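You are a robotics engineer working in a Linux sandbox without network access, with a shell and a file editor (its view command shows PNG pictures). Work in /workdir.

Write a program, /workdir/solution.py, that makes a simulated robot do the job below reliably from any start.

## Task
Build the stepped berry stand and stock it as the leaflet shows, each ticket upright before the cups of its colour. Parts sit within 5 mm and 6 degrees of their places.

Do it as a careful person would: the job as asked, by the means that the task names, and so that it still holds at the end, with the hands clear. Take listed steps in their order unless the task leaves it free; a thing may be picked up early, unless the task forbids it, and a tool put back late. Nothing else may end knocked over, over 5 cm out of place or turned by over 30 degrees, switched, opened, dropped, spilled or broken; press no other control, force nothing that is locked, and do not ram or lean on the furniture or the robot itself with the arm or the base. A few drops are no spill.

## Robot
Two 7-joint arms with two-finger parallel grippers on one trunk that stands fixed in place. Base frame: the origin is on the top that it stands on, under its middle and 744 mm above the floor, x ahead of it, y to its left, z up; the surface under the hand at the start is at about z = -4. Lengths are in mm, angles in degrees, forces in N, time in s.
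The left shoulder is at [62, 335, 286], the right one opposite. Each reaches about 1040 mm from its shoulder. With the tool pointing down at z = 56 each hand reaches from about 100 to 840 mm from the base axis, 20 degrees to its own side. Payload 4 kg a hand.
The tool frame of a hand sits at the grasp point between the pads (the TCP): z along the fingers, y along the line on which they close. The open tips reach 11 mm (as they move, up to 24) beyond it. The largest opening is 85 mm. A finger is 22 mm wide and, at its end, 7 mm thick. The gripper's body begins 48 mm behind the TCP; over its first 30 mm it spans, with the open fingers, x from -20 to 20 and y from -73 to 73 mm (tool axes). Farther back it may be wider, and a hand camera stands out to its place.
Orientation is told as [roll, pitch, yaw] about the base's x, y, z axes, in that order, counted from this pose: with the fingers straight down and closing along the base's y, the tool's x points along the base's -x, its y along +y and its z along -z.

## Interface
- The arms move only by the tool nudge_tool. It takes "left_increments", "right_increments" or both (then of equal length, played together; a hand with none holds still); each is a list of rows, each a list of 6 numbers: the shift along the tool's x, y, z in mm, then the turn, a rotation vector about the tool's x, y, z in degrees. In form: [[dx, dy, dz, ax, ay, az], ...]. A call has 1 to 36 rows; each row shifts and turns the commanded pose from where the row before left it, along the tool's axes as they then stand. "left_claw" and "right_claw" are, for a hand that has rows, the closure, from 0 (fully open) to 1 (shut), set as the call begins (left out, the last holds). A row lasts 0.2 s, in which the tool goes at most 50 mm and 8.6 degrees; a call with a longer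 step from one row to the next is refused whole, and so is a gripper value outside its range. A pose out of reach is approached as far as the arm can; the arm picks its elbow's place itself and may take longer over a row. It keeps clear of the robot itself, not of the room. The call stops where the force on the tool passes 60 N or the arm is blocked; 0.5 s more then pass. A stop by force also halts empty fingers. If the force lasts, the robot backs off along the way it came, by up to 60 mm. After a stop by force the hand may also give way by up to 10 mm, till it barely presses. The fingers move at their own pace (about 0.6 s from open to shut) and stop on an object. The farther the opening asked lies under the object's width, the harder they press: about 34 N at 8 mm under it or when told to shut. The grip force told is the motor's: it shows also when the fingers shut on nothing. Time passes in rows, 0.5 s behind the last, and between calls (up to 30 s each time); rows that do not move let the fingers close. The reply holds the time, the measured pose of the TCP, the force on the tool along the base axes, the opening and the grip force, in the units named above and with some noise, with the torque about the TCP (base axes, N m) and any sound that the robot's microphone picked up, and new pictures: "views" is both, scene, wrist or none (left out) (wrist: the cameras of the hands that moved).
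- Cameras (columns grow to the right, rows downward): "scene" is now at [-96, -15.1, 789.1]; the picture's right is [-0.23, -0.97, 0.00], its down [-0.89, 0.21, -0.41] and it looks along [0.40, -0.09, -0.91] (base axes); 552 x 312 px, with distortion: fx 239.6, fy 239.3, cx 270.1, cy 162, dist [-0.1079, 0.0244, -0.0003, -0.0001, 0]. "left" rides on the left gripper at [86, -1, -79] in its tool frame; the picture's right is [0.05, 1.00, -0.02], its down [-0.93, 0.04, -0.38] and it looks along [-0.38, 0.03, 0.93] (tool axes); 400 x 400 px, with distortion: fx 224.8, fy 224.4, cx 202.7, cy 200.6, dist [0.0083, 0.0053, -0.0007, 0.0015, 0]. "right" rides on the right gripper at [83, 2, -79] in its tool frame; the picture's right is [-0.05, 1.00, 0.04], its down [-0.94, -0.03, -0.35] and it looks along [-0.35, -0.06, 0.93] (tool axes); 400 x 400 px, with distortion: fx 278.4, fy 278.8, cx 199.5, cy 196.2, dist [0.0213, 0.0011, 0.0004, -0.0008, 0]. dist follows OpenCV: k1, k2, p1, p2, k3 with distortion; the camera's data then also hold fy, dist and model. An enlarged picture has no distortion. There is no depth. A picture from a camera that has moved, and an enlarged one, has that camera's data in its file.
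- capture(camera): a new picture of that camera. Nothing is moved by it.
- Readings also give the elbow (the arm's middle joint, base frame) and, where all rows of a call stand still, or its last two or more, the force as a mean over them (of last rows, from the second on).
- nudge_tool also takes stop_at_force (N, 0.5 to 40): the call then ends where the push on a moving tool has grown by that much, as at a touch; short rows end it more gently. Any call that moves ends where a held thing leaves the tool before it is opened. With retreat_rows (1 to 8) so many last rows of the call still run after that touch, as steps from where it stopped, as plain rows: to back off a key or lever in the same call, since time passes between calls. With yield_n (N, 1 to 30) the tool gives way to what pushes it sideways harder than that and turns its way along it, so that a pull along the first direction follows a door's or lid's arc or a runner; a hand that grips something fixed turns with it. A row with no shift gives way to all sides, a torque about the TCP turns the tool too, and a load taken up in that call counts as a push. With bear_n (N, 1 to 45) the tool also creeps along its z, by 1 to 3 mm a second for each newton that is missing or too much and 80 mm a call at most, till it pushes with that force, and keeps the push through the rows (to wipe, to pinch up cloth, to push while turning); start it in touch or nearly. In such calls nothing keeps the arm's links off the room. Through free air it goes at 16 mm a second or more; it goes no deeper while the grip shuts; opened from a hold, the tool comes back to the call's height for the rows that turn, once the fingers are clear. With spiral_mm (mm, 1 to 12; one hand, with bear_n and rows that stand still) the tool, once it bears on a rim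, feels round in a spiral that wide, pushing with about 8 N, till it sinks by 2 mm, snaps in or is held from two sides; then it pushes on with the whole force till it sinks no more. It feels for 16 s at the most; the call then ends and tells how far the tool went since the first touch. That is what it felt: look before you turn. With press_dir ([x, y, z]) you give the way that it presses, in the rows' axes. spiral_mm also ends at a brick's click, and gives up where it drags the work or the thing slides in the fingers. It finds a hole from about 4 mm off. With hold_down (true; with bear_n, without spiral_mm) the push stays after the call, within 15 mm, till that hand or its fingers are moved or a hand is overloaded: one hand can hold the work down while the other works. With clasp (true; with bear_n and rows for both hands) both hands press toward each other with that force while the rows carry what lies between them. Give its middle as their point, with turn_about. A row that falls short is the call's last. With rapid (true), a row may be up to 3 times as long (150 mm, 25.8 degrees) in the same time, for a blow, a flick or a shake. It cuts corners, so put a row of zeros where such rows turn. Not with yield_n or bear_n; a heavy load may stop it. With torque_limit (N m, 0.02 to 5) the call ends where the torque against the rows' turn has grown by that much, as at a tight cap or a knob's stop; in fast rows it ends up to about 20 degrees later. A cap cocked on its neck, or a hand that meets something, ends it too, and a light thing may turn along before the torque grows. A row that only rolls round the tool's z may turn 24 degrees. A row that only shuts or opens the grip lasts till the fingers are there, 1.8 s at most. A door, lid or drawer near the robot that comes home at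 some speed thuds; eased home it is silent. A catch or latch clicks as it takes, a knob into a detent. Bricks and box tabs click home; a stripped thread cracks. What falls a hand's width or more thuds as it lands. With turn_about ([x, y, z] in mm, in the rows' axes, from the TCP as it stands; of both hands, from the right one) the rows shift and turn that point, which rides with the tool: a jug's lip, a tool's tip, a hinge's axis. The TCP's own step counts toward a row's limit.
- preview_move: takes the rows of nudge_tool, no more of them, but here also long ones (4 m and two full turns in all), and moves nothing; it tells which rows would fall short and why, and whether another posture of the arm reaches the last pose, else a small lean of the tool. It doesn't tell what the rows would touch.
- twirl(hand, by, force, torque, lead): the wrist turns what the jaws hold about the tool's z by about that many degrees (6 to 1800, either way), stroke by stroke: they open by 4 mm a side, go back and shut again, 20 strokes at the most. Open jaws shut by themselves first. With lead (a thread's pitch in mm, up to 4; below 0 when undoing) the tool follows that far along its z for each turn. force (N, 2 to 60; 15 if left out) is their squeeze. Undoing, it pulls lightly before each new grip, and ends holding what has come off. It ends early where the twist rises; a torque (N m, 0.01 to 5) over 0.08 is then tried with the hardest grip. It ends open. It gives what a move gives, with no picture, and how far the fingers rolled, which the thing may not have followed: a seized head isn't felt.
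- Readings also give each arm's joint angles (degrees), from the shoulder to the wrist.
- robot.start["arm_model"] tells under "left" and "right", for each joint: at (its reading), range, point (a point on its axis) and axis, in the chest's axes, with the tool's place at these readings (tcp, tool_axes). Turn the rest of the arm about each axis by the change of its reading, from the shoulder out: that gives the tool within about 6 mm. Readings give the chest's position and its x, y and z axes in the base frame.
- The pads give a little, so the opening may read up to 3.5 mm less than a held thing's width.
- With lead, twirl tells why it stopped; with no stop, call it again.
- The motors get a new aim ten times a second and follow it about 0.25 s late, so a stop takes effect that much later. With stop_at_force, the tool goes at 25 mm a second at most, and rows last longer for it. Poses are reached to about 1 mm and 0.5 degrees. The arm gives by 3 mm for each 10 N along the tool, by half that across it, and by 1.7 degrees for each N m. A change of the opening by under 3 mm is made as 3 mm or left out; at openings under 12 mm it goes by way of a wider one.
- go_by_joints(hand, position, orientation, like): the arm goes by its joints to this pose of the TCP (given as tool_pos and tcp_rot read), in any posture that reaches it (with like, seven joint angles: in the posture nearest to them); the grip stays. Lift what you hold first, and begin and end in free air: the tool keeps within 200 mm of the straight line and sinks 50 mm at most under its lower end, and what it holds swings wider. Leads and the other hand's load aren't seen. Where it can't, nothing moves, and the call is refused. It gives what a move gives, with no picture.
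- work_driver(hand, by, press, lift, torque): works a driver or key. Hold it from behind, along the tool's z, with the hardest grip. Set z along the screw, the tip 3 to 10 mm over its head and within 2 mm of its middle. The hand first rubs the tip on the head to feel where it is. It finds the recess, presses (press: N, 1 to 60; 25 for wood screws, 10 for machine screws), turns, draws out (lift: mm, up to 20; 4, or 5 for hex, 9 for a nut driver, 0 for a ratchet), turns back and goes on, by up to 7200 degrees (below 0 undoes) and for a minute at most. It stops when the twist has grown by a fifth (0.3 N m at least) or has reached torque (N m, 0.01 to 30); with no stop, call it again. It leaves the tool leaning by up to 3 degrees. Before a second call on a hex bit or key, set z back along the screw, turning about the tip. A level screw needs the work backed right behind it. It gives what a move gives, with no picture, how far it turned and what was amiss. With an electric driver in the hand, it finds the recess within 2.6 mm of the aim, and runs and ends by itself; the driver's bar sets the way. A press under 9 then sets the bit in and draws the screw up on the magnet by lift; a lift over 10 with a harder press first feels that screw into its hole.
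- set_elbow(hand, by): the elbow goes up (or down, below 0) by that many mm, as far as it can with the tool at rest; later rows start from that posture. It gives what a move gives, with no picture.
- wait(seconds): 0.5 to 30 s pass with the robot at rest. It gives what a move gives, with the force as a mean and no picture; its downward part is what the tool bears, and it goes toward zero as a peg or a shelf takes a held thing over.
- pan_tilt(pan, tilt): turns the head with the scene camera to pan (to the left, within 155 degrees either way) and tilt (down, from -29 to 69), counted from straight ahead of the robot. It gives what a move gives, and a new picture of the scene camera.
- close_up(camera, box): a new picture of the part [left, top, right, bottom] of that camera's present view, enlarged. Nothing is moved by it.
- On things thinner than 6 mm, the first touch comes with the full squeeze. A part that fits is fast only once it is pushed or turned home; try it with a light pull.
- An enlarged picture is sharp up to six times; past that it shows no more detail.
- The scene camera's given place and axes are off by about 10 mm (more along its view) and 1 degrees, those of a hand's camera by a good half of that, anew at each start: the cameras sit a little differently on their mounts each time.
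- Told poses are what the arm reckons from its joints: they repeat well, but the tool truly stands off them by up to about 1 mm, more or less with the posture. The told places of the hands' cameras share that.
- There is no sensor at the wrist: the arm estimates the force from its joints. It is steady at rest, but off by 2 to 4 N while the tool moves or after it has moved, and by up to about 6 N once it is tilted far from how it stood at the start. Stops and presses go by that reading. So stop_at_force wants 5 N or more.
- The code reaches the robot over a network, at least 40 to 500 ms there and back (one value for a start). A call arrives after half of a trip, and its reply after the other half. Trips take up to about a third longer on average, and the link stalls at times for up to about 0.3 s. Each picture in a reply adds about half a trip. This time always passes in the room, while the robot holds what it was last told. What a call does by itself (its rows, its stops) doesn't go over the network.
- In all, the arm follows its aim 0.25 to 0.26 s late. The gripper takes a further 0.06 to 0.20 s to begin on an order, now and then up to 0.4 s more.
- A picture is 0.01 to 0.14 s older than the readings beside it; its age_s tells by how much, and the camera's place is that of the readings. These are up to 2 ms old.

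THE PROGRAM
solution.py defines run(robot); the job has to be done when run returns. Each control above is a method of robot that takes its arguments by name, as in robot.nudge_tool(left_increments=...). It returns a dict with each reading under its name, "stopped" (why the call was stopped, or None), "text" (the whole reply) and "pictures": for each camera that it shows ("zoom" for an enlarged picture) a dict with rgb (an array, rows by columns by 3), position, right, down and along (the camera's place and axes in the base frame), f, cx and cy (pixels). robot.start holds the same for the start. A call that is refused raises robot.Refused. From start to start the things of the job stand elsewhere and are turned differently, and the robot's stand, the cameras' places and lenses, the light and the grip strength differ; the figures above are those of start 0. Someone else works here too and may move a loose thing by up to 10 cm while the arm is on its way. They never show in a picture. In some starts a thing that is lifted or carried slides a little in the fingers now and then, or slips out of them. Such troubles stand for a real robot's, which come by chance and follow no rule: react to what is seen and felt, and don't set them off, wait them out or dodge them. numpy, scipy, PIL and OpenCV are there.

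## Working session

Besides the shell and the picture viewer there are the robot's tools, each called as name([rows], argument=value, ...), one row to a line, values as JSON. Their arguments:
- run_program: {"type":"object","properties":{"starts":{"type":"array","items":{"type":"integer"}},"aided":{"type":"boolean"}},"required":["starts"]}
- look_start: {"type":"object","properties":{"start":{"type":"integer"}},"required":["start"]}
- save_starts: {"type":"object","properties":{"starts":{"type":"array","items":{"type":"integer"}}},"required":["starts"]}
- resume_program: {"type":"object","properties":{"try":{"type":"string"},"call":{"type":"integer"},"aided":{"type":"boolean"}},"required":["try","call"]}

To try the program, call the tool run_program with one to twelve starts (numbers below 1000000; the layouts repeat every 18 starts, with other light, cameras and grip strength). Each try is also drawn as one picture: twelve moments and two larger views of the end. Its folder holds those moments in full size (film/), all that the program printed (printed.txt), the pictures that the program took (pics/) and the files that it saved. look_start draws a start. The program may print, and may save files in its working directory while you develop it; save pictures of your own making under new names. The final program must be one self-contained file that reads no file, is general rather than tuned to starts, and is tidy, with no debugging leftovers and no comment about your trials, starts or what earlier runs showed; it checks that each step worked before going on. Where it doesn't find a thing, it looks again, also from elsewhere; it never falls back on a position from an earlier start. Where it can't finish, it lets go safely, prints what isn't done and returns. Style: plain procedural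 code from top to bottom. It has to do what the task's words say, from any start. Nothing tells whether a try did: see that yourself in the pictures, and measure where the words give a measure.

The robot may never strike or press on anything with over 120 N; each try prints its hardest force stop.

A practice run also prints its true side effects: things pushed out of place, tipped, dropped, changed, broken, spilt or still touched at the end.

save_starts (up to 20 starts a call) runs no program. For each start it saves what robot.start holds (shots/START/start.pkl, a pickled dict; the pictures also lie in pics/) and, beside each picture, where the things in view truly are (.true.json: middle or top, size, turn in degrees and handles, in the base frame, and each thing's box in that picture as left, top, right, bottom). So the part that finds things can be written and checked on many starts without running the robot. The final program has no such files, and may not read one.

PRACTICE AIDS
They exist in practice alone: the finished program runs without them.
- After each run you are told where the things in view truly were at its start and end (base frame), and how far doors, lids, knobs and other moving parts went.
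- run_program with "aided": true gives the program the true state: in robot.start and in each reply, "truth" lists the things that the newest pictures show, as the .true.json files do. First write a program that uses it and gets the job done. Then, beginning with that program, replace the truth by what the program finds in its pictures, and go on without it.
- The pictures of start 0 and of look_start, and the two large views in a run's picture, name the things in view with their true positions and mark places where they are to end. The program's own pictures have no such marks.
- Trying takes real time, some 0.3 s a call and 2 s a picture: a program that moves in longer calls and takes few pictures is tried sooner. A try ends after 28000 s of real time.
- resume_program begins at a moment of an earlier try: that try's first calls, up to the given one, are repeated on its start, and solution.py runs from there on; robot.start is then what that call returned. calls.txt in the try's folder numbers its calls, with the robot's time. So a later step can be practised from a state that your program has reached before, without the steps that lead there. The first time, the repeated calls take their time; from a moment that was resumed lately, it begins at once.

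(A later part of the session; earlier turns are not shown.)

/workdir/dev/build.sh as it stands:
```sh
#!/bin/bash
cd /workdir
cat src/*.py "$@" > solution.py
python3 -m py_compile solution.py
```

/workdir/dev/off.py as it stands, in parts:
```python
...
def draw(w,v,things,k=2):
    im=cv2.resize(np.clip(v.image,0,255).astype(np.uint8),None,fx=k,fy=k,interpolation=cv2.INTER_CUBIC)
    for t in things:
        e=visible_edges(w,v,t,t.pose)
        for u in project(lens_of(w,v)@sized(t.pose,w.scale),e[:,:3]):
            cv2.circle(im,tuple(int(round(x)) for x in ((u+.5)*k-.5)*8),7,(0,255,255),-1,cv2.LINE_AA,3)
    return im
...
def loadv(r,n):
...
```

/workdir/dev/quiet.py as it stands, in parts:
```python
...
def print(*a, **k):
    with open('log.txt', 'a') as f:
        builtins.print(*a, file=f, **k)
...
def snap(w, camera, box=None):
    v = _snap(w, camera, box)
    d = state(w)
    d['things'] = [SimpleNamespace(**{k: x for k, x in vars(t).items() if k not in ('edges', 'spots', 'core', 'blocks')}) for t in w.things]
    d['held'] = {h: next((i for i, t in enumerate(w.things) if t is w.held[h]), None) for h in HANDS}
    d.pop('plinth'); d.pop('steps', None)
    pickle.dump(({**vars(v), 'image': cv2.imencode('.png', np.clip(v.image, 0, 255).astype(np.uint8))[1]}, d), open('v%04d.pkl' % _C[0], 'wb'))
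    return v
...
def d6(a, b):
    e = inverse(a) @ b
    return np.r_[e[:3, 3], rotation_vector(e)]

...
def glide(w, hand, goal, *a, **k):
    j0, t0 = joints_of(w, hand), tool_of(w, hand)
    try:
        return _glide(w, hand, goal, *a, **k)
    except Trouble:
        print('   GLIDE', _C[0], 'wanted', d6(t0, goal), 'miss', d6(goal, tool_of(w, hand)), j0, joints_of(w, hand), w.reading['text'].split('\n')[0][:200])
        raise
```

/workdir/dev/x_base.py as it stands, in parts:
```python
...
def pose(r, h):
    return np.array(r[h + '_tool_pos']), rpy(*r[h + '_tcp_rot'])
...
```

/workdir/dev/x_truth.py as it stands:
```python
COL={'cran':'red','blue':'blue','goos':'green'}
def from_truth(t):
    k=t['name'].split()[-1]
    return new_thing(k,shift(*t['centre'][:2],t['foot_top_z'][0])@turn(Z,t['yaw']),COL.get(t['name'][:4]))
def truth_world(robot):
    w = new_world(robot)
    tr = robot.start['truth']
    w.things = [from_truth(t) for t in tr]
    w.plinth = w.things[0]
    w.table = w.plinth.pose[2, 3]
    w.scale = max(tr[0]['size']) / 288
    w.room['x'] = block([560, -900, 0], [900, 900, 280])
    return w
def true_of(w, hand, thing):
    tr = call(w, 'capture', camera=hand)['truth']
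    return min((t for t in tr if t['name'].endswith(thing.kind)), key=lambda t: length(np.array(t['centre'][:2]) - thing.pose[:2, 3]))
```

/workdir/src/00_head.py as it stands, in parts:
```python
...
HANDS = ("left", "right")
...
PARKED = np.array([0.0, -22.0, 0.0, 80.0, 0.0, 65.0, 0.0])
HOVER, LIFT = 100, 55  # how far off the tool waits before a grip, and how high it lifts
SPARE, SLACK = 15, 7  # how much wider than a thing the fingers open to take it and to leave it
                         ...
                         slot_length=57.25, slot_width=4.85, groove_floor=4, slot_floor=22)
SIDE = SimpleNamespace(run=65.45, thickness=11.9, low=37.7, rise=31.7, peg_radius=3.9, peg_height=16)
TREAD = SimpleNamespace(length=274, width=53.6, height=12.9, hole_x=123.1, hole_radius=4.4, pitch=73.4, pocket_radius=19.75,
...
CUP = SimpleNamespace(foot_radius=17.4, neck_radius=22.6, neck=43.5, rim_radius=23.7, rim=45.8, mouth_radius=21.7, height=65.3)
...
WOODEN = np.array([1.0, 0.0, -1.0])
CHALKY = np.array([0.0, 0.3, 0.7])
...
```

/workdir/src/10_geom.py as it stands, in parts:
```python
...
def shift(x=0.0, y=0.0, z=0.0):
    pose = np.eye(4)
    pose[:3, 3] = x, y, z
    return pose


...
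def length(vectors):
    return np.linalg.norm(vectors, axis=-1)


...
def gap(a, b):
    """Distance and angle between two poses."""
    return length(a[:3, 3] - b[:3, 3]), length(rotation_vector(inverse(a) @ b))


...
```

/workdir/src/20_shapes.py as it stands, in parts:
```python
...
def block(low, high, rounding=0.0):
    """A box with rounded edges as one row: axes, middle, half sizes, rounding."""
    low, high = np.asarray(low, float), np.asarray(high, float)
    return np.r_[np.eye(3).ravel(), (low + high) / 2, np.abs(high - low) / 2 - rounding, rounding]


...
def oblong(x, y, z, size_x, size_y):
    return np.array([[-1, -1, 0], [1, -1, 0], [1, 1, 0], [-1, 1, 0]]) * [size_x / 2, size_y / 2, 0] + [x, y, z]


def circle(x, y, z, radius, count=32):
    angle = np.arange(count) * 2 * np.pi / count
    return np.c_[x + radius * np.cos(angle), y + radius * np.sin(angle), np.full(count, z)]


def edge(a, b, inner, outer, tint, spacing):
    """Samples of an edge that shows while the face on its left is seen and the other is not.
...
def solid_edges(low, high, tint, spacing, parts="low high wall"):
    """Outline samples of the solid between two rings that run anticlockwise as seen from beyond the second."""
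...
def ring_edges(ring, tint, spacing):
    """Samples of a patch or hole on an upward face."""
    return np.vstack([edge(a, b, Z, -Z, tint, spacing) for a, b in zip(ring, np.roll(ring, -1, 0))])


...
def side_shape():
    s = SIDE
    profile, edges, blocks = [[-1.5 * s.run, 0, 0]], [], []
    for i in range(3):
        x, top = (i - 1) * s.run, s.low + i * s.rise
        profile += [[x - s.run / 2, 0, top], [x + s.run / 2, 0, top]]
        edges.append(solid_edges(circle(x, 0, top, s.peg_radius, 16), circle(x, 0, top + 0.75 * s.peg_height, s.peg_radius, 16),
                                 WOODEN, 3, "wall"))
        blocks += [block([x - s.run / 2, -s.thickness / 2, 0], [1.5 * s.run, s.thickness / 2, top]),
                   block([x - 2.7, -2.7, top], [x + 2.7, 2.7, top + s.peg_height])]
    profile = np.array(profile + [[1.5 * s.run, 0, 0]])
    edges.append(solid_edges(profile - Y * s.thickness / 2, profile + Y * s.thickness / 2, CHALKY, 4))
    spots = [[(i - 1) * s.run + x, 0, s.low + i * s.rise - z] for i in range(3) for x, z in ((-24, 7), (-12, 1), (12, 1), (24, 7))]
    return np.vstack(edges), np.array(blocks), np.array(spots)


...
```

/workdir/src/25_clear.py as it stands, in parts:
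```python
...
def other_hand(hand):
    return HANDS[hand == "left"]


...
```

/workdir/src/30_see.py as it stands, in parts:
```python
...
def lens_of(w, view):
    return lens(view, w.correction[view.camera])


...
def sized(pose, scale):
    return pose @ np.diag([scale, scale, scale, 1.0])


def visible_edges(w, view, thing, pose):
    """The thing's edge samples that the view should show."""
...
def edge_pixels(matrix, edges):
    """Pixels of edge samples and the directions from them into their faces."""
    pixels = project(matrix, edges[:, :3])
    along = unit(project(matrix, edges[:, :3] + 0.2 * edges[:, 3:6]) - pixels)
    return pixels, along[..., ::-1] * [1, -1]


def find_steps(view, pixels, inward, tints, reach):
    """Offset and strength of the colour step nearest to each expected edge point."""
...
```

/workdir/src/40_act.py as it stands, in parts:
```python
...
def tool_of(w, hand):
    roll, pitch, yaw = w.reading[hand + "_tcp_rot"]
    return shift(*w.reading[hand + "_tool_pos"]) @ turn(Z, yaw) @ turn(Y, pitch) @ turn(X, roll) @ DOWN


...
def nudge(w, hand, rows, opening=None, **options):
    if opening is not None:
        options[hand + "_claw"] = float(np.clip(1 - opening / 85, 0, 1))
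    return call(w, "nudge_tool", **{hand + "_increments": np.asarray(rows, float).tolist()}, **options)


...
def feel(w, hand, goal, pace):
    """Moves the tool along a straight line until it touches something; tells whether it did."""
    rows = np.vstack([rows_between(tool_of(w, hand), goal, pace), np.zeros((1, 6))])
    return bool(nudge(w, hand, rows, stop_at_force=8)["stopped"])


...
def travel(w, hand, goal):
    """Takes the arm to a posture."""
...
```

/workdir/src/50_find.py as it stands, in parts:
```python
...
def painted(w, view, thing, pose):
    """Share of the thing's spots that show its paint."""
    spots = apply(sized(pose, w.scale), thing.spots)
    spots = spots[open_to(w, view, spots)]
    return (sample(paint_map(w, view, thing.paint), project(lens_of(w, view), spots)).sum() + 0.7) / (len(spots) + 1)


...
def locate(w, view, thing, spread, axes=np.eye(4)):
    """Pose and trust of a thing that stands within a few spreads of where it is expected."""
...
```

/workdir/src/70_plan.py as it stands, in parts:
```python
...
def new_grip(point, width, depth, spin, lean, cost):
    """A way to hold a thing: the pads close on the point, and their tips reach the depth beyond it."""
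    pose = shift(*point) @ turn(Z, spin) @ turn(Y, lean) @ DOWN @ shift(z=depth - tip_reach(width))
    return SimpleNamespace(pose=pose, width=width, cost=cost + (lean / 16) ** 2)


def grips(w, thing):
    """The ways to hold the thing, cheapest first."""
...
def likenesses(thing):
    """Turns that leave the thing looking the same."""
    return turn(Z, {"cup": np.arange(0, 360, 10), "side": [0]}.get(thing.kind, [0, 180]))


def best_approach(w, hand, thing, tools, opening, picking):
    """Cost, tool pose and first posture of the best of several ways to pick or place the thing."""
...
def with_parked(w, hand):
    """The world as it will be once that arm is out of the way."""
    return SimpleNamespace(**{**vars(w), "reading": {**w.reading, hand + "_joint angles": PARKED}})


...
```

View /workdir/pics/a.png

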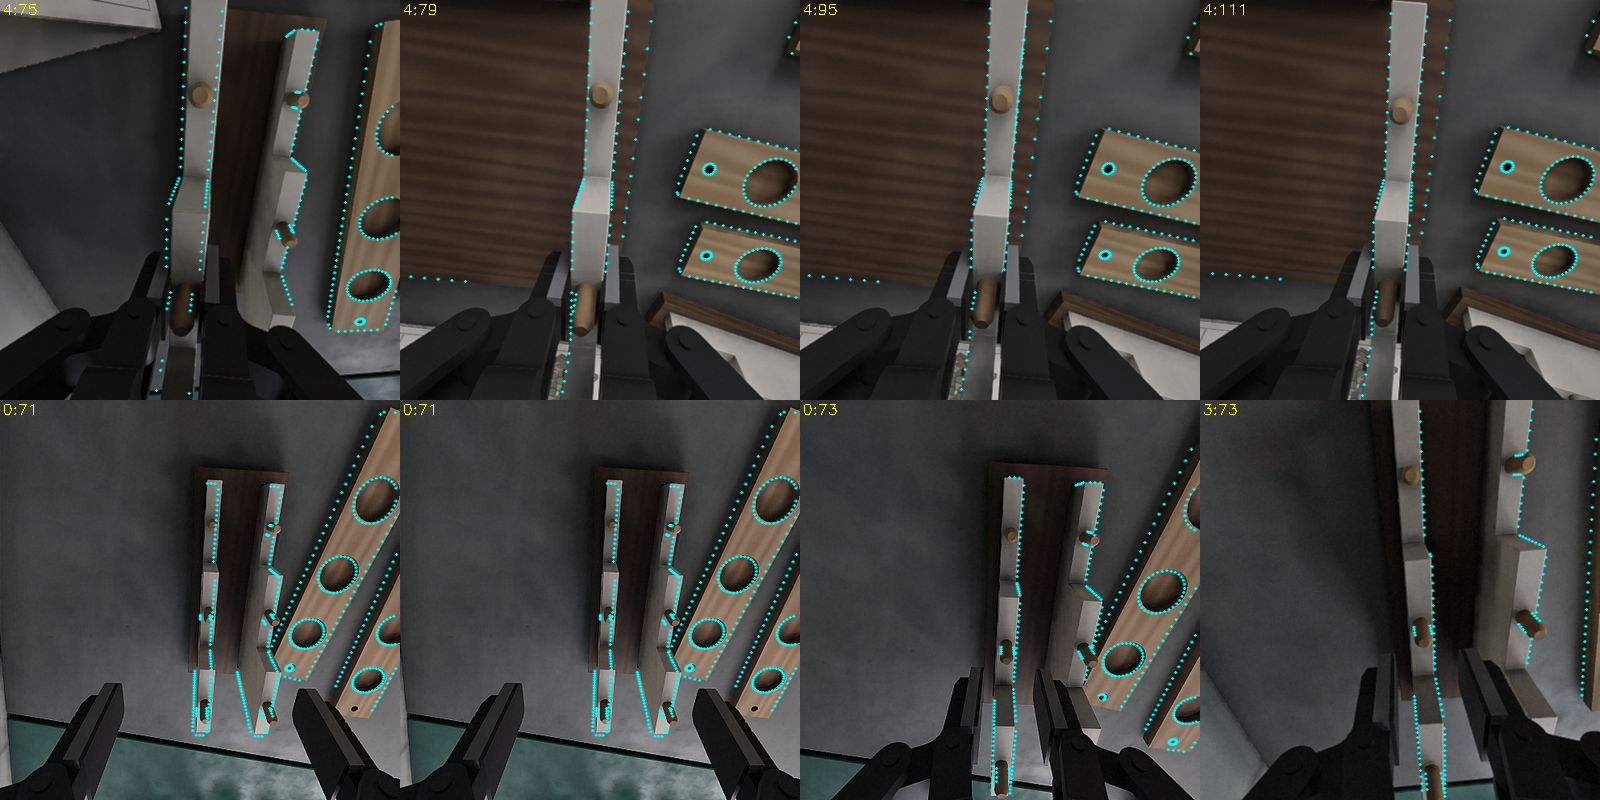

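```bash
cd /workdir && python3 - <<'E'
p='src/20_shapes.py';s=open(p).read()
old=s[s.index("        edges.append(solid_edges(circle(x, 0, top, s.peg_radius, 16)"):s.index("        blocks += [block([x - s.run / 2, -s.thickness")]
new='''        edges += [solid_edges(circle(x, 0, top, s.peg_radius, 16), circle(x, 0, top + s.peg_shoulder, s.peg_radius, 16), WOODEN, 4),
                  ring_edges(oblong(x, 0, top, s.run, s.thickness), CHALKY, 6),
                  edge(*oblong(x, 0, top, s.run, s.thickness)[[3, 0]], Z, -Z, CHALKY, 1.5)]
'''
s=s.replace(old,new).replace("profile + Y * s.thickness / 2, CHALKY, 4))","profile + Y * s.thickness / 2, CHALKY, 6))")
open(p,'w').write(s)
p='src/00_head.py';s=open(p).read()
s=s.replace("peg_radius=3.9, peg_height=16","peg_radius=3.9, peg_shoulder=13.5, peg_height=16");open(p,'w').write(s)
E
dev/build.sh dev/quiet.py; python3 - <<'E'
from dev.off import *
ims=[]
for r,n in (('011_start4',70),('011_start4',72),('011_start0',75),('011_start3',73),('011_start3',75),('011_start5',72)):
    w,v=loadv(r,n);t=min((t for t in w.things if t.kind=='side'),key=lambda t:gap(t.pose,tool_of(w,v.camera))[0])
    p,tr=locate(w,v,t,[3,3,.5,.1,.1,2]);print(r,n,d6(t.pose,p),tr,painted(w,v,t,p));t.pose=p
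    ims.append(draw(w,v,[t for t in w.things if t.kind=='side'],2)[:,300:700 if len(ims) in(0,3) else 520])
cv2.imwrite('pics/a.png',np.hstack(ims)[...,::-1])
w,v=loadv('011_start4',95)
e=visible_edges(w,v,w.plinth,w.plinth.pose);px,inw=edge_pixels(lens_of(w,v)@sized(w.plinth.pose,w.scale),e)
o,s=find_steps(v,px,inw,e[:,12:],4);print(np.c_[px,o,s,e[:,12]][::3])
E
```

```text
011_start4 70 [ 0.14  0.06 -0.11 -0.    0.   -0.03] 0.9473684210526315 0.73409086
011_start4 72 [-0.44 -0.3  -0.12  0.    0.   -0.04] 0.8918918918918919 0.74444443
011_start0 75 [-0.   -0.01 -0.    0.    0.02 -0.13] 0.7346108443332168 0.64890623
011_start3 73 [ 0.15 -0.2   0.24  0.    0.02  0.01] 0.8888888888888888 0.7413461
011_start3 75 [-0.11 -0.27  0.16 -0.    0.02 -0.03] 0.783723524083262 0.6333333
011_start5 72 [ 0.05 -0.27 -0.42  0.01 -0.02  0.  ] 0.7005420156368395 0.5222222
[[  8.93 275.19  -0.19   0.1    1.  ]
 [ 50.12 278.82  -0.26   0.09   1.  ]
 [221.54 235.05  -0.44   0.09   1.  ]
 [227.4  191.34  -0.4    0.09   1.  ]
 [234.48 138.49  -0.64   0.09   1.  ]
 [243.21  73.29  -0.91   0.08   1.  ]
 [213.68 138.54   1.84   0.04  -0.33]
 [215.8  116.63   1.86   0.06  -0.33]
 [218.1   92.93   1.58   0.12  -0.33]
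 [220.58  67.21   1.83   0.06  -0.33]
 [223.29  39.2    1.93   0.07  -0.33]]
```

View /workdir/pics/a.png

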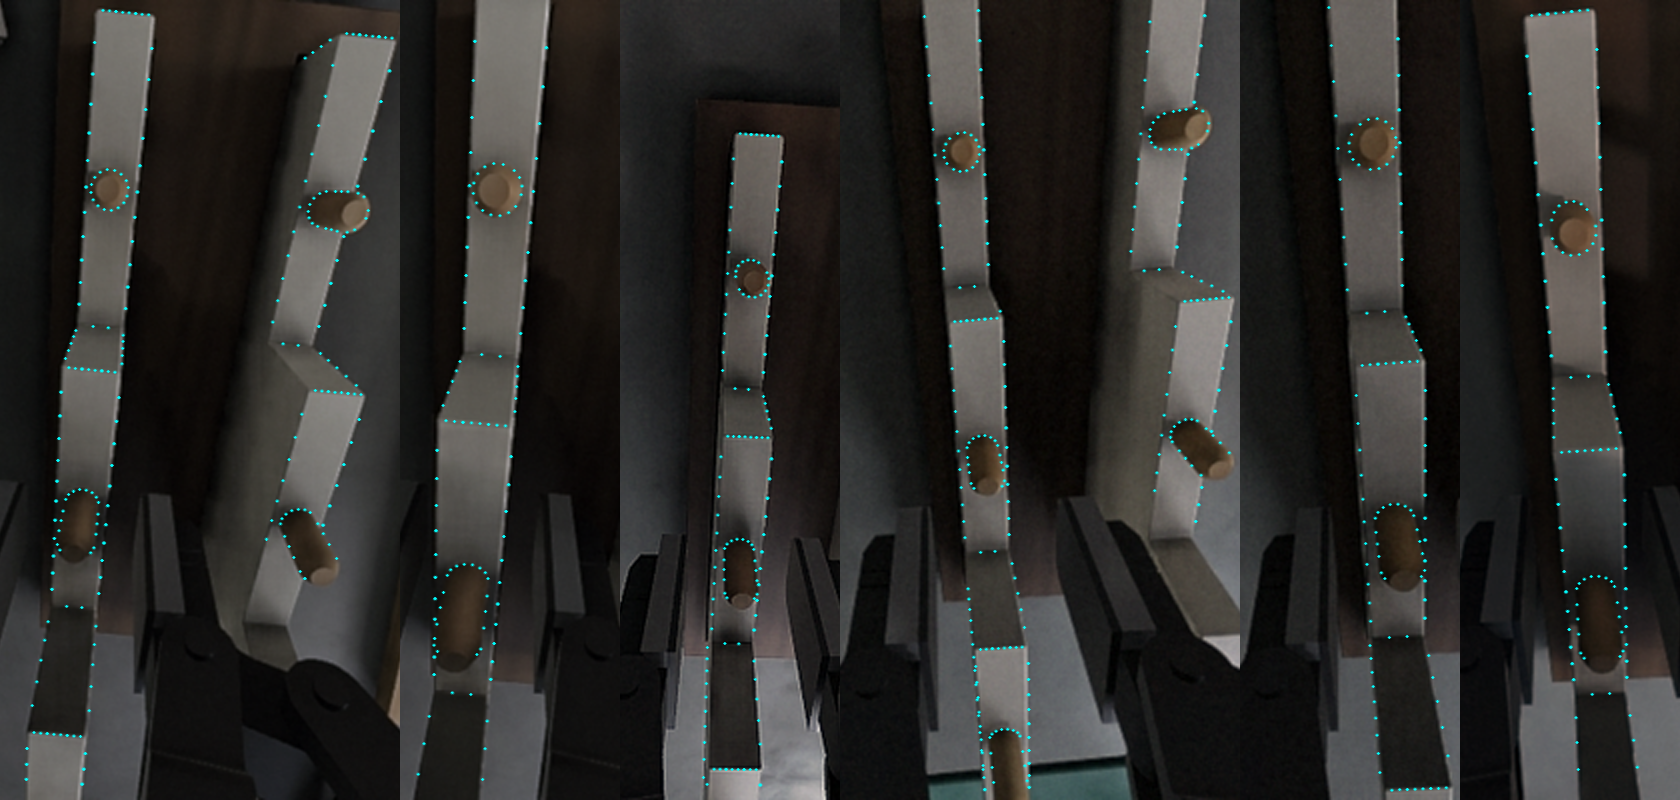

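```bash
cd /workdir && cat > dev/x_cup.py <<'E'
def run(robot):
    w = truth_world(robot)
    cups = [t for t in w.things if t.kind == 'cup' and t.pose[0, 3] < 470]
    w.room['y'] = block([-500, min(t.pose[1, 3] for t in w.things) - 110, 0], [900, -1500, 1280])
    for a in w.arms.values(): a.limits[3, 1] = 138
    def sf(hand, o):
        return nudge(w, hand, np.zeros((1, 6)), o)
    travel(w, 'left', PARKED)
    V = [(2.4,), (2.0,), (1.2, 4.3), (1.7,), (2.4,)]
    i = 0
    for thing in cups:
        try:
            g = grips(w, thing)[0]
            g = new_grip(w.scale * (CUP.rim - 1) * Z, g.width, 20, 0, 0, 0)
            opts = [(best_approach(with_parked(w, other_hand(h)), h, thing, thing.pose @ likenesses(thing) @ g.pose, g.width + SPARE, True), h) for h in HANDS]
            (c, tool, joints), hand = min(opts, key=lambda o: o[0][0] + (o[1] == 'left'))
            if tool is None or i >= len(V): continue
            travel(w, other_hand(hand), PARKED); travel(w, hand, joints)
            glide(w, hand, tool @ shift(z=-50), 10, g.width + SPARE)
            t = true_of(w, hand, thing)
            if length(tool[:2, 3] - t['centre'][:2]) < 3 and not feel(w, hand, tool, 5):
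                print('CUP', V[i], hand, round(g.width, 1), t['name'], t['centre'])
                out = {}
                for rep in range(50):
                    for k in V[i]:
                        r = sf(hand, g.width - k)
                    out.setdefault(round(r[hand + '_width'] - g.width, 1), []).append(r[hand + '_grip_force'])
                    if r['stopped']: print('rep', rep); break
                    sf(hand, g.width + 3 + 3 * (rep % 4))
                print('  ', *['%.1f: n%d %.1f(%.1f-%.1f)' % (k, len(v), np.mean(v), min(v), max(v)) for k, v in sorted(out.items())])
                i += 1
            sf(hand, g.width + SPARE)
            glide(w, hand, tool @ shift(z=-HOVER), 20)
        except Trouble as t:
            print('T', t)
E
dev/build.sh dev/quiet.py dev/x_truth.py dev/x_cup.py
```

```text
(no output)
```

run_program(starts=[1,3,6], aided=true)

```text
start 1: the program ran to its end; ended at 515 s after 458 calls; force stops 0; side effects: bs blueberry0 broken; picture: runs/016_start1/film.png
truly, at the start (base frame, mm): grooved plinth middle [323.0, -140.0, 7.0], turned 13.0 degrees; stepped side middle [459.0, 112.0, 51.0], turned 94.0 degrees; stepped side middle [506.0, 116.0, 51.0], turned 94.0 degrees; cup tread middle [131.0, 145.0, -3.0], turned -84.0 degrees; cup tread middle [270.0, 125.0, -3.0], turned -66.0 degrees; cup tread middle [366.0, 202.0, -3.0], turned -78.0 degrees; cranberry cup middle [541.0, -188.0, 22.0], turned 81.0 degrees; cranberry cup middle [433.0, -444.0, 22.0], turned 171.0 degrees; cranberry cup middle [228.0, -596.0, 22.0], turned -173.0 degrees; cranberry ticket middle [536.0, -380.0, 14.0], turned -85.0 degrees; blueberry cup middle [272.0, -333.0, 22.0], turned 169.0 degrees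; blueberry cup middle [320.0, -533.0, 22.0], turned -99.0 degrees; blueberry cup middle [625.0, -427.0, 22.0], turned 10.0 degrees; blueberry ticket middle [530.0, -310.0, 14.0], turned 95.0 degrees; gooseberry cup middle [442.0, -379.0, 22.0], turned -29.0 degrees; gooseberry cup middle [282.0, -401.0, 22.0], turned 88.0 degrees
truly, at the end (base frame, mm): grooved plinth middle [323.0, -140.0, 7.0], turned 13.0 degrees; stepped side middle [459.0, 112.0, 51.0], turned 94.0 degrees; stepped side middle [506.0, 116.0, 51.0], turned 94.0 degrees; cup tread middle [131.0, 145.0, -3.0], turned -84.0 degrees; cup tread middle [270.0, 125.0, -3.0], turned -66.0 degrees; cup tread middle [366.0, 202.0, -3.0], turned -78.0 degrees; cranberry cup middle [541.0, -188.0, 22.0], turned 81.0 degrees; cranberry cup middle [433.0, -443.0, 22.0], turned 172.0 degrees; cranberry cup middle [228.0, -596.0, 22.0], turned -172.0 degrees; cranberry ticket middle [536.0, -380.0, 14.0], turned -85.0 degrees; blueberry cup middle [273.0, -333.0, 22.0], turned 169.0 degrees; blueberry cup middle [319.0, -533.0, 22.0], turned -96.0 degrees; blueberry cup middle [625.0, -427.0, 22.0], turned 10.0 degrees; blueberry ticket middle [530.0, -310.0, 14.0], turned 95.0 degrees; gooseberry cup middle [441.0, -380.0, 22.0], turned -31.0 degrees; gooseberry cup middle [282.0, -401.0, 22.0], turned 88.0 degrees

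start 3: the program ran to its end; ended at 434 s after 290 calls; force stops 0; side effects: bs cranberry2 broken; picture: runs/016_start3/film.png
truly, at the start (base frame, mm): grooved plinth middle [305.0, -252.0, 14.0], turned 178.0 degrees; stepped side middle [532.0, 79.0, 63.0], turned 77.0 degrees; stepped side middle [585.0, 67.0, 63.0], turned 77.0 degrees; cup tread middle [174.0, 109.0, 2.0], turned 84.0 degrees; cup tread middle [314.0, 65.0, 2.0], turned -95.0 degrees; cup tread middle [421.0, 105.0, 2.0], turned -92.0 degrees; cranberry cup middle [-36.0, -458.0, 31.0], turned 92.0 degrees; cranberry cup middle [88.0, -450.0, 31.0], turned -148.0 degrees; cranberry cup middle [312.0, -590.0, 31.0], turned -139.0 degrees; cranberry ticket middle [399.0, -539.0, 21.0], turned -98.0 degrees; blueberry cup middle [372.0, -736.0, 31.0], turned 28.0 degrees; blueberry cup middle [84.0, -595.0, 31.0], turned -106.0 degrees; blueberry cup middle [531.0, -567.0, 31.0], turned -6.0 degrees; blueberry ticket middle [410.0, -461.0, 21.0], turned 82.0 degrees; gooseberry cup middle [219.0, -526.0, 31.0], turned 14.0 degrees; gooseberry cup middle [341.0, -461.0, 31.0], turned 49.0 degrees
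truly, at the end (base frame, mm): grooved plinth middle [294.0, -250.0, 14.0], turned 178.0 degrees; stepped side middle [532.0, 79.0, 63.0], turned 77.0 degrees; stepped side middle [585.0, 67.0, 63.0], turned 77.0 degrees; cup tread middle [174.0, 109.0, 2.0], turned 84.0 degrees; cup tread middle [314.0, 65.0, 2.0], turned -95.0 degrees; cup tread middle [421.0, 105.0, 2.0], turned -92.0 degrees; cranberry cup middle [-36.0, -458.0, 31.0], turned 92.0 degrees; cranberry cup middle [88.0, -450.0, 31.0], turned -148.0 degrees; cranberry cup middle [312.0, -590.0, 31.0], turned -139.0 degrees; cranberry ticket middle [399.0, -539.0, 21.0], turned -98.0 degrees; blueberry cup middle [372.0, -736.0, 31.0], turned 28.0 degrees; blueberry cup middle [84.0, -595.0, 31.0], turned -106.0 degrees; blueberry cup middle [531.0, -567.0, 31.0], turned -6.0 degrees; blueberry ticket middle [410.0, -461.0, 21.0], turned 82.0 degrees; gooseberry cup middle [219.0, -526.0, 31.0], turned 14.0 degrees; gooseberry cup middle [344.0, -461.0, 31.0], turned 51.0 degrees

start 6: the program ran to its end; ended at 514 s after 427 calls; force stops 0; side effects: bs cranberry0 broken; bs blueberry0 broken; bs gooseberry1 broken; picture: runs/016_start6/film.png
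truly, at the start (base frame, mm): grooved plinth middle [263.0, 53.0, 14.0], turned -94.0 degrees; stepped side middle [441.0, 205.0, 59.0], turned 88.0 degrees; stepped side middle [490.0, 204.0, 59.0], turned 88.0 degrees; cup tread middle [171.0, 457.0, 3.0], turned 90.0 degrees; cup tread middle [294.0, 359.0, 3.0], turned -89.0 degrees; cup tread middle [391.0, 361.0, 3.0], turned -99.0 degrees; cranberry cup middle [194.0, -277.0, 29.0], turned -80.0 degrees; cranberry cup middle [338.0, -446.0, 29.0], turned 23.0 degrees; cranberry cup middle [559.0, -266.0, 29.0], turned 162.0 degrees; cranberry ticket middle [406.0, -256.0, 20.0], turned -93.0 degrees; blueberry cup middle [226.0, -165.0, 29.0], turned -106.0 degrees; blueberry cup middle [-10.0, -194.0, 29.0], turned 32.0 degrees; blueberry cup middle [430.0, -64.0, 29.0], turned -80.0 degrees; blueberry ticket middle [410.0, -184.0, 21.0], turned -93.0 degrees; gooseberry cup middle [342.0, -383.0, 29.0], turned 162.0 degrees; gooseberry cup middle [101.0, -166.0, 29.0], turned 80.0 degrees
truly, at the end (base frame, mm): grooved plinth middle [263.0, 53.0, 14.0], turned -94.0 degrees; stepped side middle [441.0, 205.0, 59.0], turned 88.0 degrees; stepped side middle [490.0, 204.0, 59.0], turned 88.0 degrees; cup tread middle [171.0, 457.0, 3.0], turned 90.0 degrees; cup tread middle [294.0, 359.0, 3.0], turned -89.0 degrees; cup tread middle [391.0, 361.0, 3.0], turned -99.0 degrees; cranberry cup middle [194.0, -278.0, 29.0], turned -80.0 degrees; cranberry cup middle [559.0, -266.0, 29.0], turned 162.0 degrees; cranberry ticket middle [406.0, -256.0, 20.0], turned -93.0 degrees; blueberry cup middle [226.0, -165.0, 29.0], turned -105.0 degrees; blueberry cup middle [-9.0, -194.0, 29.0], turned 32.0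 degrees; blueberry ticket middle [410.0, -184.0, 21.0], turned -93.0 degrees; gooseberry cup middle [101.0, -166.0, 29.0], turned 80.0 degrees; gooseberry cup middle [478.0, -322.0, 29.0], turned 17.0 degrees; gooseberry ticket middle [402.0, -328.0, 21.0], turned -93.0 degrees; long ticket block middle [406.0, -256.0, 5.0], turned -93.0 degrees
```

```bash
cd /workdir && for s in 1 3 6; do echo "### $s"; cat runs/016_start$s/log.txt | sed 's/nudge_tool stopped.*held thing left.*/LEFT/' | cut -c1-420; done
```

```text
### 1
CUP (2.4,) right 45.1 cranberry cup [433.0, -444.0, 22.0]
   -2.7: n4 0.8(0.1-1.2) -2.3: n24 0.5(0.1-1.1) -1.9: n21 0.3(0.0-0.8) -1.5: n1 0.2(0.2-0.2)
CUP (2.0,) right 45.1 cranberry cup [228.0, -596.0, 22.0]
   -2.3: n2 0.7(0.5-0.9) -1.9: n21 0.8(0.4-1.7) -1.5: n27 0.4(0.0-1.1)
CUP (1.2, 4.3) left 45.1 blueberry cup [272.0, -333.0, 22.0]
   [240] LEFT
rep 5
   -4.3: n1 3.8(3.8-3.8) -3.9: n3 2.8(2.2-3.5) -3.5: n2 0.9(0.2-1.7)
CUP (1.7,) right 45.1 blueberry cup [320.0, -533.0, 22.0]
   -1.9: n6 0.3(0.0-0.8) -1.5: n41 0.2(0.0-0.6) -1.1: n3 0.3(0.1-0.5)
CUP (2.4,) right 45.1 gooseberry cup [442.0, -379.0, 22.0]
   -3.9: n1 3.4(3.4-3.4) -2.7: n1 1.4(1.4-1.4) -2.3: n14 0.9(0.2-1.3) -1.9: n33 0.6(0.0-1.3) -1.5: n1 0.4(0.4-0.4)
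### 3
T go_by_joints was refused: it found no way there; nothing moved
CUP (2.4,) right 51.0 cranberry cup [312.0, -590.0, 31.0]
   [17] LEFT
rep 3
   -2.5: n3 5.1(0.1-8.0) -1.3: n1 2.7(2.7-2.7)
CUP (2.0,) right 51.0 blueberry cup [372.0, -736.0, 31.0]
   -1.8: n3 1.2(0.7-1.9) -1.3: n47 0.1(0.0-0.7)
T go_by_joints was refused: it found no way there; nothing moved
T the left arm fell short
CUP (1.2, 4.3) right 51.0 gooseberry cup [341.0, -461.0, 31.0]
   -3.7: n4 9.3(8.6-10.1) -3.5: n16 6.9(5.9-8.6) -3.0: n30 6.0(4.5-6.8)
### 6
CUP (2.4,) left 46.6 cranberry cup [194.0, -277.0, 29.0]
   [24] LEFT
rep 7
   -2.1: n2 1.2(1.2-1.3) -1.8: n6 0.7(0.1-1.1)
CUP (2.0,) right 46.6 cranberry cup [338.0, -446.0, 29.0]
   -2.1: n6 0.6(0.3-1.2) -1.8: n17 0.5(0.0-1.1) -1.4: n27 0.2(0.0-0.7)
CUP (1.2, 4.3) left 46.6 blueberry cup [226.0, -165.0, 29.0]
   -4.6: n42 0.4(0.0-5.4) -4.1: n6 2.2(0.0-5.1) -3.4: n2 1.8(1.8-1.8)
CUP (1.7,) left 46.6 blueberry cup [-10.0, -194.0, 29.0]
   -1.4: n50 0.1(0.0-0.9)
T no clear way for the left arm
T no clear way for the left arm
CUP (2.4,) left 46.6 gooseberry cup [101.0, -166.0, 29.0]
   [425] LEFT
rep 8
   -2.1: n2 1.4(1.4-1.5) -1.8: n5 0.8(0.0-1.3) -1.4: n2 0.9(0.4-1.3)
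```

```bash
cd /workdir && cat > dev/x_cup.py <<'E'
def run(robot):
    w = truth_world(robot)
    cups = [t for t in w.things if t.kind == 'cup' and t.pose[0, 3] < 470]
    w.room['y'] = block([-500, min(t.pose[1, 3] for t in w.things) - 110, 0], [900, -1500, 1280])
    for a in w.arms.values(): a.limits[3, 1] = 140
    def sf(hand, o):
        return nudge(w, hand, np.zeros((1, 6)), o)
    travel(w, 'left', PARKED)
    V = [3.0, 4.0, 2.4]
    i = 0
    hand = 'right'
    for thing in cups:
        try:
            g = grips(w, thing)[0]
            g = new_grip(w.scale * (CUP.rim - 1) * Z, g.width, 20, 0, 0, 0)
            c, tool, joints = best_approach(w, hand, thing, thing.pose @ likenesses(thing) @ g.pose, g.width + SPARE, True)
            if tool is None or i >= len(V): continue
            travel(w, hand, joints)
            glide(w, hand, tool @ shift(z=-50), 10, g.width + SPARE)
            t = true_of(w, hand, thing)
            if length(tool[:2, 3] - t['centre'][:2]) < 3 and not feel(w, hand, tool, 5):
                print('CUP', V[i], hand, round(g.width, 1), t['name'], t['centre'])
                for rep in range(2):
                    sf(hand, g.width + 3); sf(hand, g.width - 0.5); sf(hand, g.width + 5)
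                    glide(w, hand, tool @ shift(z=-36), 8)
                    r = sf(hand, g.width - V[i]); f0 = r[hand + '_wrist_force'][2]
                    out = []
                    for j in range(12 if rep == 0 else 1):
                        r = nudge(w, hand, [[0, 0, 1.5, 0, 0, 0]] * (2 if rep == 0 else 24), **({'stop_at_force': 20} if rep else {}))
                        out.append('%.1f: %.1f/%.1f/%.0f' % (20 + tool[2, 3] - r[hand + '_tool_pos'][2], r[hand + '_width'] - g.width, r[hand + '_grip_force'], r[hand + '_wrist_force'][2] - f0))
                        if abs(r[hand + '_wrist_force'][2] - f0) > 20: break
                    print('  ', *out)
                    snap(w, hand, [100, 160, 320, 380])
                    sf(hand, g.width + 6)
                    glide(w, hand, tool, 8)
                i += 1
            sf(hand, g.width + SPARE)
            glide(w, hand, tool @ shift(z=-HOVER), 20)
        except Trouble as t:
            print('T', t)
E
dev/build.sh dev/quiet.py dev/x_truth.py dev/x_cup.py; grep -n "go_by\|wait" runs/016_start3/calls.txt | tr '\n' ' '
```

```text
1:1 7.5 s go_by_joints 2:2 8.9 s wait 3:3 15.5 s go_by_joints 4:4 16.9 s wait 5:5 20.7 s go_by_joints 6:6 22.1 s wait 19:19 44.6 s go_by_joints 20:20 46.0 s wait 126:126 191.5 s go_by_joints 127:127 192.9 s wait 128:128 196.7 s go_by_joints 129:129 205.4 s go_by_joints 130:130 211.6 s go_by_joints 131:131 212.9 s wait 132:132 216.5 s go_by_joints 133:133 217.9 s wait 
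```

run_program(starts=[1,3,4], aided=true)

```text
start 1: the program ran to its end; ended at 184 s after 136 calls; force stops 0; side effects: none; picture: runs/017_start1/film.png
truly, at the start (base frame, mm): grooved plinth middle [323.0, -140.0, 7.0], turned 13.0 degrees; stepped side middle [459.0, 112.0, 51.0], turned 94.0 degrees; stepped side middle [506.0, 116.0, 51.0], turned 94.0 degrees; cup tread middle [131.0, 145.0, -3.0], turned -84.0 degrees; cup tread middle [270.0, 125.0, -3.0], turned -66.0 degrees; cup tread middle [366.0, 202.0, -3.0], turned -78.0 degrees; cranberry cup middle [541.0, -188.0, 22.0], turned 81.0 degrees; cranberry cup middle [433.0, -444.0, 22.0], turned 171.0 degrees; cranberry cup middle [228.0, -596.0, 22.0], turned -173.0 degrees; cranberry ticket middle [536.0, -380.0, 14.0], turned -85.0 degrees; blueberry cup middle [272.0, -333.0, 22.0], turned 169.0 degrees; blueberry cup middle [320.0, -533.0, 22.0], turned -99.0 degrees; blueberry cup middle [625.0, -427.0, 22.0], turned 10.0 degrees; blueberry ticket middle [530.0, -310.0, 14.0], turned 95.0 degrees; gooseberry cup middle [442.0, -379.0, 22.0], turned -29.0 degrees; gooseberry cup middle [282.0, -401.0, 22.0], turned 88.0 degrees
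truly, at the end (base frame, mm): grooved plinth middle [323.0, -140.0, 7.0], turned 13.0 degrees; stepped side middle [459.0, 112.0, 51.0], turned 94.0 degrees; stepped side middle [506.0, 116.0, 51.0], turned 94.0 degrees; cup tread middle [131.0, 145.0, -3.0], turned -84.0 degrees; cup tread middle [270.0, 125.0, -3.0], turned -66.0 degrees; cup tread middle [366.0, 202.0, -3.0], turned -78.0 degrees; cranberry cup middle [541.0, -188.0, 22.0], turned 81.0 degrees; cranberry cup middle [433.0, -443.0, 22.0], turned 173.0 degrees; cranberry cup middle [228.0, -595.0, 22.0], turned -168.0 degrees; cranberry ticket middle [536.0, -380.0, 14.0], turned -85.0 degrees; blueberry cup middle [275.0, -336.0, 22.0], turned 166.0 degrees; blueberry cup middle [320.0, -533.0, 22.0], turned -96.0 degrees; blueberry cup middle [625.0, -427.0, 22.0], turned 10.0 degrees; blueberry ticket middle [530.0, -310.0, 14.0], turned 95.0 degrees; gooseberry cup middle [442.0, -379.0, 22.0], turned -29.0 degrees; gooseberry cup middle [282.0, -401.0, 22.0], turned 88.0 degrees

start 3: the program ran to its end; ended at 230 s after 128 calls; force stops 0; side effects: none; picture: runs/017_start3/film.png
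truly, at the start (base frame, mm): grooved plinth middle [305.0, -252.0, 14.0], turned 178.0 degrees; stepped side middle [532.0, 79.0, 63.0], turned 77.0 degrees; stepped side middle [585.0, 67.0, 63.0], turned 77.0 degrees; cup tread middle [174.0, 109.0, 2.0], turned 84.0 degrees; cup tread middle [314.0, 65.0, 2.0], turned -95.0 degrees; cup tread middle [421.0, 105.0, 2.0], turned -92.0 degrees; cranberry cup middle [-36.0, -458.0, 31.0], turned 92.0 degrees; cranberry cup middle [88.0, -450.0, 31.0], turned -148.0 degrees; cranberry cup middle [312.0, -590.0, 31.0], turned -139.0 degrees; cranberry ticket middle [399.0, -539.0, 21.0], turned -98.0 degrees; blueberry cup middle [372.0, -736.0, 31.0], turned 28.0 degrees; blueberry cup middle [84.0, -595.0, 31.0], turned -106.0 degrees; blueberry cup middle [531.0, -567.0, 31.0], turned -6.0 degrees; blueberry ticket middle [410.0, -461.0, 21.0], turned 82.0 degrees; gooseberry cup middle [219.0, -526.0, 31.0], turned 14.0 degrees; gooseberry cup middle [341.0, -461.0, 31.0], turned 49.0 degrees
truly, at the end (base frame, mm): grooved plinth middle [305.0, -252.0, 14.0], turned 178.0 degrees; stepped side middle [532.0, 79.0, 63.0], turned 77.0 degrees; stepped side middle [585.0, 67.0, 63.0], turned 77.0 degrees; cup tread middle [174.0, 109.0, 2.0], turned 84.0 degrees; cup tread middle [314.0, 65.0, 2.0], turned -95.0 degrees; cup tread middle [421.0, 105.0, 2.0], turned -92.0 degrees; cranberry cup middle [-36.0, -458.0, 31.0], turned 92.0 degrees; cranberry cup middle [88.0, -450.0, 31.0], turned -148.0 degrees; cranberry cup middle [311.0, -589.0, 31.0], turned -139.0 degrees; cranberry ticket middle [399.0, -539.0, 21.0], turned -98.0 degrees; blueberry cup middle [371.0, -736.0, 31.0], turned 27.0 degrees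; blueberry cup middle [84.0, -595.0, 31.0], turned -106.0 degrees; blueberry cup middle [531.0, -567.0, 31.0], turned -6.0 degrees; blueberry ticket middle [410.0, -461.0, 21.0], turned 82.0 degrees; gooseberry cup middle [220.0, -526.0, 31.0], turned 14.0 degrees; gooseberry cup middle [341.0, -461.0, 31.0], turned 49.0 degrees

start 4: the program ran to its end; ended at 199 s after 111 calls; force stops 0; side effects: none; picture: runs/017_start4/film.png
truly, at the start (base frame, mm): grooved plinth middle [350.0, -39.0, 9.0], turned -80.0 degrees; stepped side middle [487.0, 297.0, 57.0], turned 81.0 degrees; stepped side middle [538.0, 289.0, 57.0], turned 81.0 degrees; cup tread middle [72.0, 213.0, -2.0], turned -178.0 degrees; cup tread middle [304.0, 300.0, -2.0], turned -89.0 degrees; cup tread middle [382.0, 333.0, -2.0], turned -88.0 degrees; cranberry cup middle [360.0, -263.0, 26.0], turned 150.0 degrees; cranberry cup middle [428.0, -342.0, 26.0], turned -64.0 degrees; cranberry cup middle [331.0, -486.0, 26.0], turned 69.0 degrees; cranberry ticket middle [509.0, -314.0, 16.0], turned -83.0 degrees; blueberry cup middle [448.0, -473.0, 26.0], turned -64.0 degrees; blueberry cup middle [122.0, -191.0, 26.0], turned -145.0 degrees; blueberry cup middle [565.0, -249.0, 26.0], turned -153.0 degrees; blueberry ticket middle [499.0, -238.0, 17.0], turned -83.0 degrees; gooseberry cup middle [111.0, 14.0, 26.0], turned -54.0 degrees; gooseberry cup middle [330.0, -375.0, 26.0], turned -143.0 degrees
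truly, at the end (base frame, mm): grooved plinth middle [350.0, -39.0, 9.0], turned -80.0 degrees; stepped side middle [487.0, 297.0, 57.0], turned 81.0 degrees; stepped side middle [538.0, 289.0, 57.0], turned 81.0 degrees; cup tread middle [72.0, 213.0, -2.0], turned -178.0 degrees; cup tread middle [304.0, 300.0, -2.0], turned -89.0 degrees; cup tread middle [382.0, 333.0, -2.0], turned -88.0 degrees; cranberry cup middle [359.0, -263.0, 26.0], turned 155.0 degrees; cranberry cup middle [428.0, -341.0, 26.0], turned -60.0 degrees; cranberry cup middle [330.0, -486.0, 26.0], turned 72.0 degrees; cranberry ticket middle [509.0, -314.0, 16.0], turned -83.0 degrees; blueberry cup middle [448.0, -473.0, 26.0], turned -64.0 degrees; blueberry cup middle [122.0, -191.0, 26.0], turned -145.0 degrees; blueberry cup middle [565.0, -249.0, 26.0], turned -153.0 degrees; blueberry ticket middle [499.0, -238.0, 17.0], turned -83.0 degrees; gooseberry cup middle [111.0, 14.0, 26.0], turned -54.0 degrees; gooseberry cup middle [330.0, -375.0, 26.0], turned -143.0 degrees
```

```bash
cd /workdir && for s in 1 3 4; do echo "### $s"; cat runs/017_start$s/log.txt | sed 's/nudge_tool stopped.*held thing left.*/LEFT/' | cut -c1-420; done
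```

```text
### 1
CUP 3.0 right 45.1 cranberry cup [433.0, -444.0, 22.0]
   -13.3: -2.7/0.3/0 -10.4: -2.7/0.1/2 -7.5: -2.7/0.1/2 -5.9: -2.7/1.3/3 -2.1: -2.7/0.8/3 0.4: -2.7/1.7/5 3.4: -2.7/1.5/4 6.4: -2.7/1.8/3 9.7: -2.7/1.6/2 12.6: -2.7/1.8/3 15.7: -2.7/1.7/3 19.0: -2.7/1.5/3
   19.8: -2.3/1.1/5
CUP 4.0 right 45.1 cranberry cup [228.0, -596.0, 22.0]
   -13.2: -3.5/0.3/-1 -10.4: -3.5/0.3/-0 -8.0: -3.5/0.8/2 -6.2: -3.1/2.4/4 -3.5: -3.1/3.2/5 -0.8: -3.1/3.9/6 5.7: -3.9/0.6/-1 6.5: -3.9/1.1/2 9.7: -3.5/1.7/2 13.4: -3.5/1.5/2 16.1: -3.9/1.2/2 18.9: -3.9/1.0/1
   19.6: -3.5/1.2/1
CUP 2.4 right 45.1 blueberry cup [272.0, -333.0, 22.0]
   -13.6: -2.7/0.1/0 -11.2: -2.7/0.1/1 -11.3: -2.7/0.1/1 -8.9: -2.7/0.5/3 -6.2: -2.7/0.6/2 -3.5: -2.7/0.9/2 -1.1: -2.3/1.5/4 -0.6: -2.3/0.6/1 1.7: -2.3/1.4/4 4.4: -2.7/2.2/2 7.6: -2.3/2.4/3 10.6: -2.3/1.1/2
   GLIDE 99 wanted [-4.18 -3.75  8.56 -0.8   1.   -0.21] miss [ 4.32  3.88 -8.53  0.8  -1.    0.21] [-49.5  65.3 -85.7 145.   77.2  67.6 -53. ] [-49.5  65.3 -85.7 145.   77.2  67.6 -53. ] clock: 134.7
T the right hand fell short
CUP 2.4 right 45.1 blueberry cup [320.0, -533.0, 22.0]
   -12.8: -2.7/0.2/0 -10.0: -2.7/0.2/-0 -6.8: -2.7/0.4/1 -4.9: -2.3/0.9/3 -2.0: -2.3/1.5/2 1.3: -2.3/0.9/1 4.4: -2.3/1.0/1 6.8: -2.3/1.6/2 9.9: -2.3/2.2/3 13.1: -2.3/1.1/2 16.9: -2.3/0.4/3 19.3: -2.3/0.8/2
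   19.9: -2.3/0.4/1
### 3
T go_by_joints was refused: it found no way there; nothing moved
T go_by_joints was refused: it found no way there; nothing moved
CUP 3.0 right 51.0 cranberry cup [312.0, -590.0, 31.0]
   [26] LEFT
   -13.0: -2.5/0.1/-0 -10.1: -2.5/0.1/1 -8.2: -2.5/0.3/4 -6.1: -2.3/3.4/7 -4.6: -2.3/4.8/8 -1.7: -1.8/5.0/7 0.3: -1.8/6.5/10 4.1: -1.8/5.9/9 6.4: -1.8/7.0/11 10.2: -1.8/5.4/8 13.7: -1.8/5.5/7 17.2: -1.8/3.7/2
   16.7: -1.8/6.6/8
CUP 4.0 right 51.0 blueberry cup [372.0, -736.0, 31.0]
   -13.1: -3.5/0.0/-2 -10.2: -3.5/0.2/-1 -8.4: -3.5/0.8/2 -7.7: -3.0/2.3/5 -5.2: -4.7/14.3/6 -5.2: -4.2/14.7/11 -5.1: -4.2/14.5/16 -5.1: -4.2/16.1/22
   GLIDE 61 wanted [-0.45 -0.29 25.02  0.1  -0.3   0.1 ] miss [-0.3  -0.11 13.58  0.1  -0.2  -0.1 ] [-52.2  42.4   0.6  91.5  -0.5  45.7   1.1] [-52.3  46.4   0.6  92.2  -0.8  41.6   1.4] clock: 103.1
T the right hand fell short
CUP 4.0 right 51.0 blueberry cup [84.0, -595.0, 31.0]
   -12.8: -3.7/0.0/1 -10.5: -3.7/0.3/0 -8.6: -3.7/0.5/2 -6.8: -3.5/4.0/5 -3.9: -3.5/4.0/8 -0.9: -3.0/5.6/10 0.3: -3.0/6.1/11 1.4: -3.0/7.1/16 2.3: -3.0/7.3/26
   [90] nudge_tool stopped: stopped in row 17 (right hand): the force on the tool changed by as much as was asked; the
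   0.6: -3.0/5.1/4
CUP 2.4 right 51.0 gooseberry cup [219.0, -526.0, 31.0]
   -13.5: -2.3/0.2/0 -10.5: -2.3/0.1/-1 -7.4: -2.3/0.0/-1 -4.8: -2.3/0.1/-2 -2.0: -1.8/0.9/1 0.5: -1.8/1.5/2 1.4: -1.8/3.5/8 2.6: -1.3/5.2/12 3.8: -1.1/6.8/21
   20.5: -2.3/0.1/2
### 4
CUP 3.0 right 49.9 cranberry cup [360.0, -263.0, 26.0]
   -12.8: -2.6/0.0/1 -10.1: -2.6/0.4/2 -8.1: -2.4/0.6/4 -4.6: -1.9/1.8/3 -3.5: -1.9/3.7/7 -0.1: -1.4/4.7/8 2.0: -1.4/4.3/8 5.2: -1.4/4.1/7 8.6: -1.4/4.2/6 11.9: -1.9/4.6/6 14.7: -1.9/3.6/5 17.8: -1.9/3.9/5
   17.8: -2.4/3.7/6
CUP 4.0 right 49.9 cranberry cup [428.0, -342.0, 26.0]
   -13.3: -3.6/0.1/1 -10.7: -3.6/0.1/1 -9.0: -3.6/0.6/5 -8.0: -2.6/2.7/9 -5.4: -2.6/5.3/12 -3.5: -2.6/6.9/13 -1.2: -2.4/7.3/14 2.6: -1.9/6.7/12 4.9: -1.9/7.8/13 8.1: -2.4/8.0/13 11.3: -2.4/7.3/12 14.3: -2.4/7.0/12
   16.2: -2.4/5.7/11
CUP 2.4 right 49.9 cranberry cup [331.0, -486.0, 26.0]
   -12.7: -2.4/0.1/1 -10.0: -2.4/0.1/0 -6.9: -1.9/0.3/2 -4.4: -1.9/0.5/2 -1.4: -1.9/1.0/4 1.9: -1.9/0.5/4 4.2: -1.9/1.0/2 7.8: -1.9/0.1/2 10.4: -1.9/0.5/2 13.8: -1.9/1.0/2 16.4: -1.9/0.7/1 19.9: -1.9/0.6/2
   19.7: -1.9/0.1/1
```

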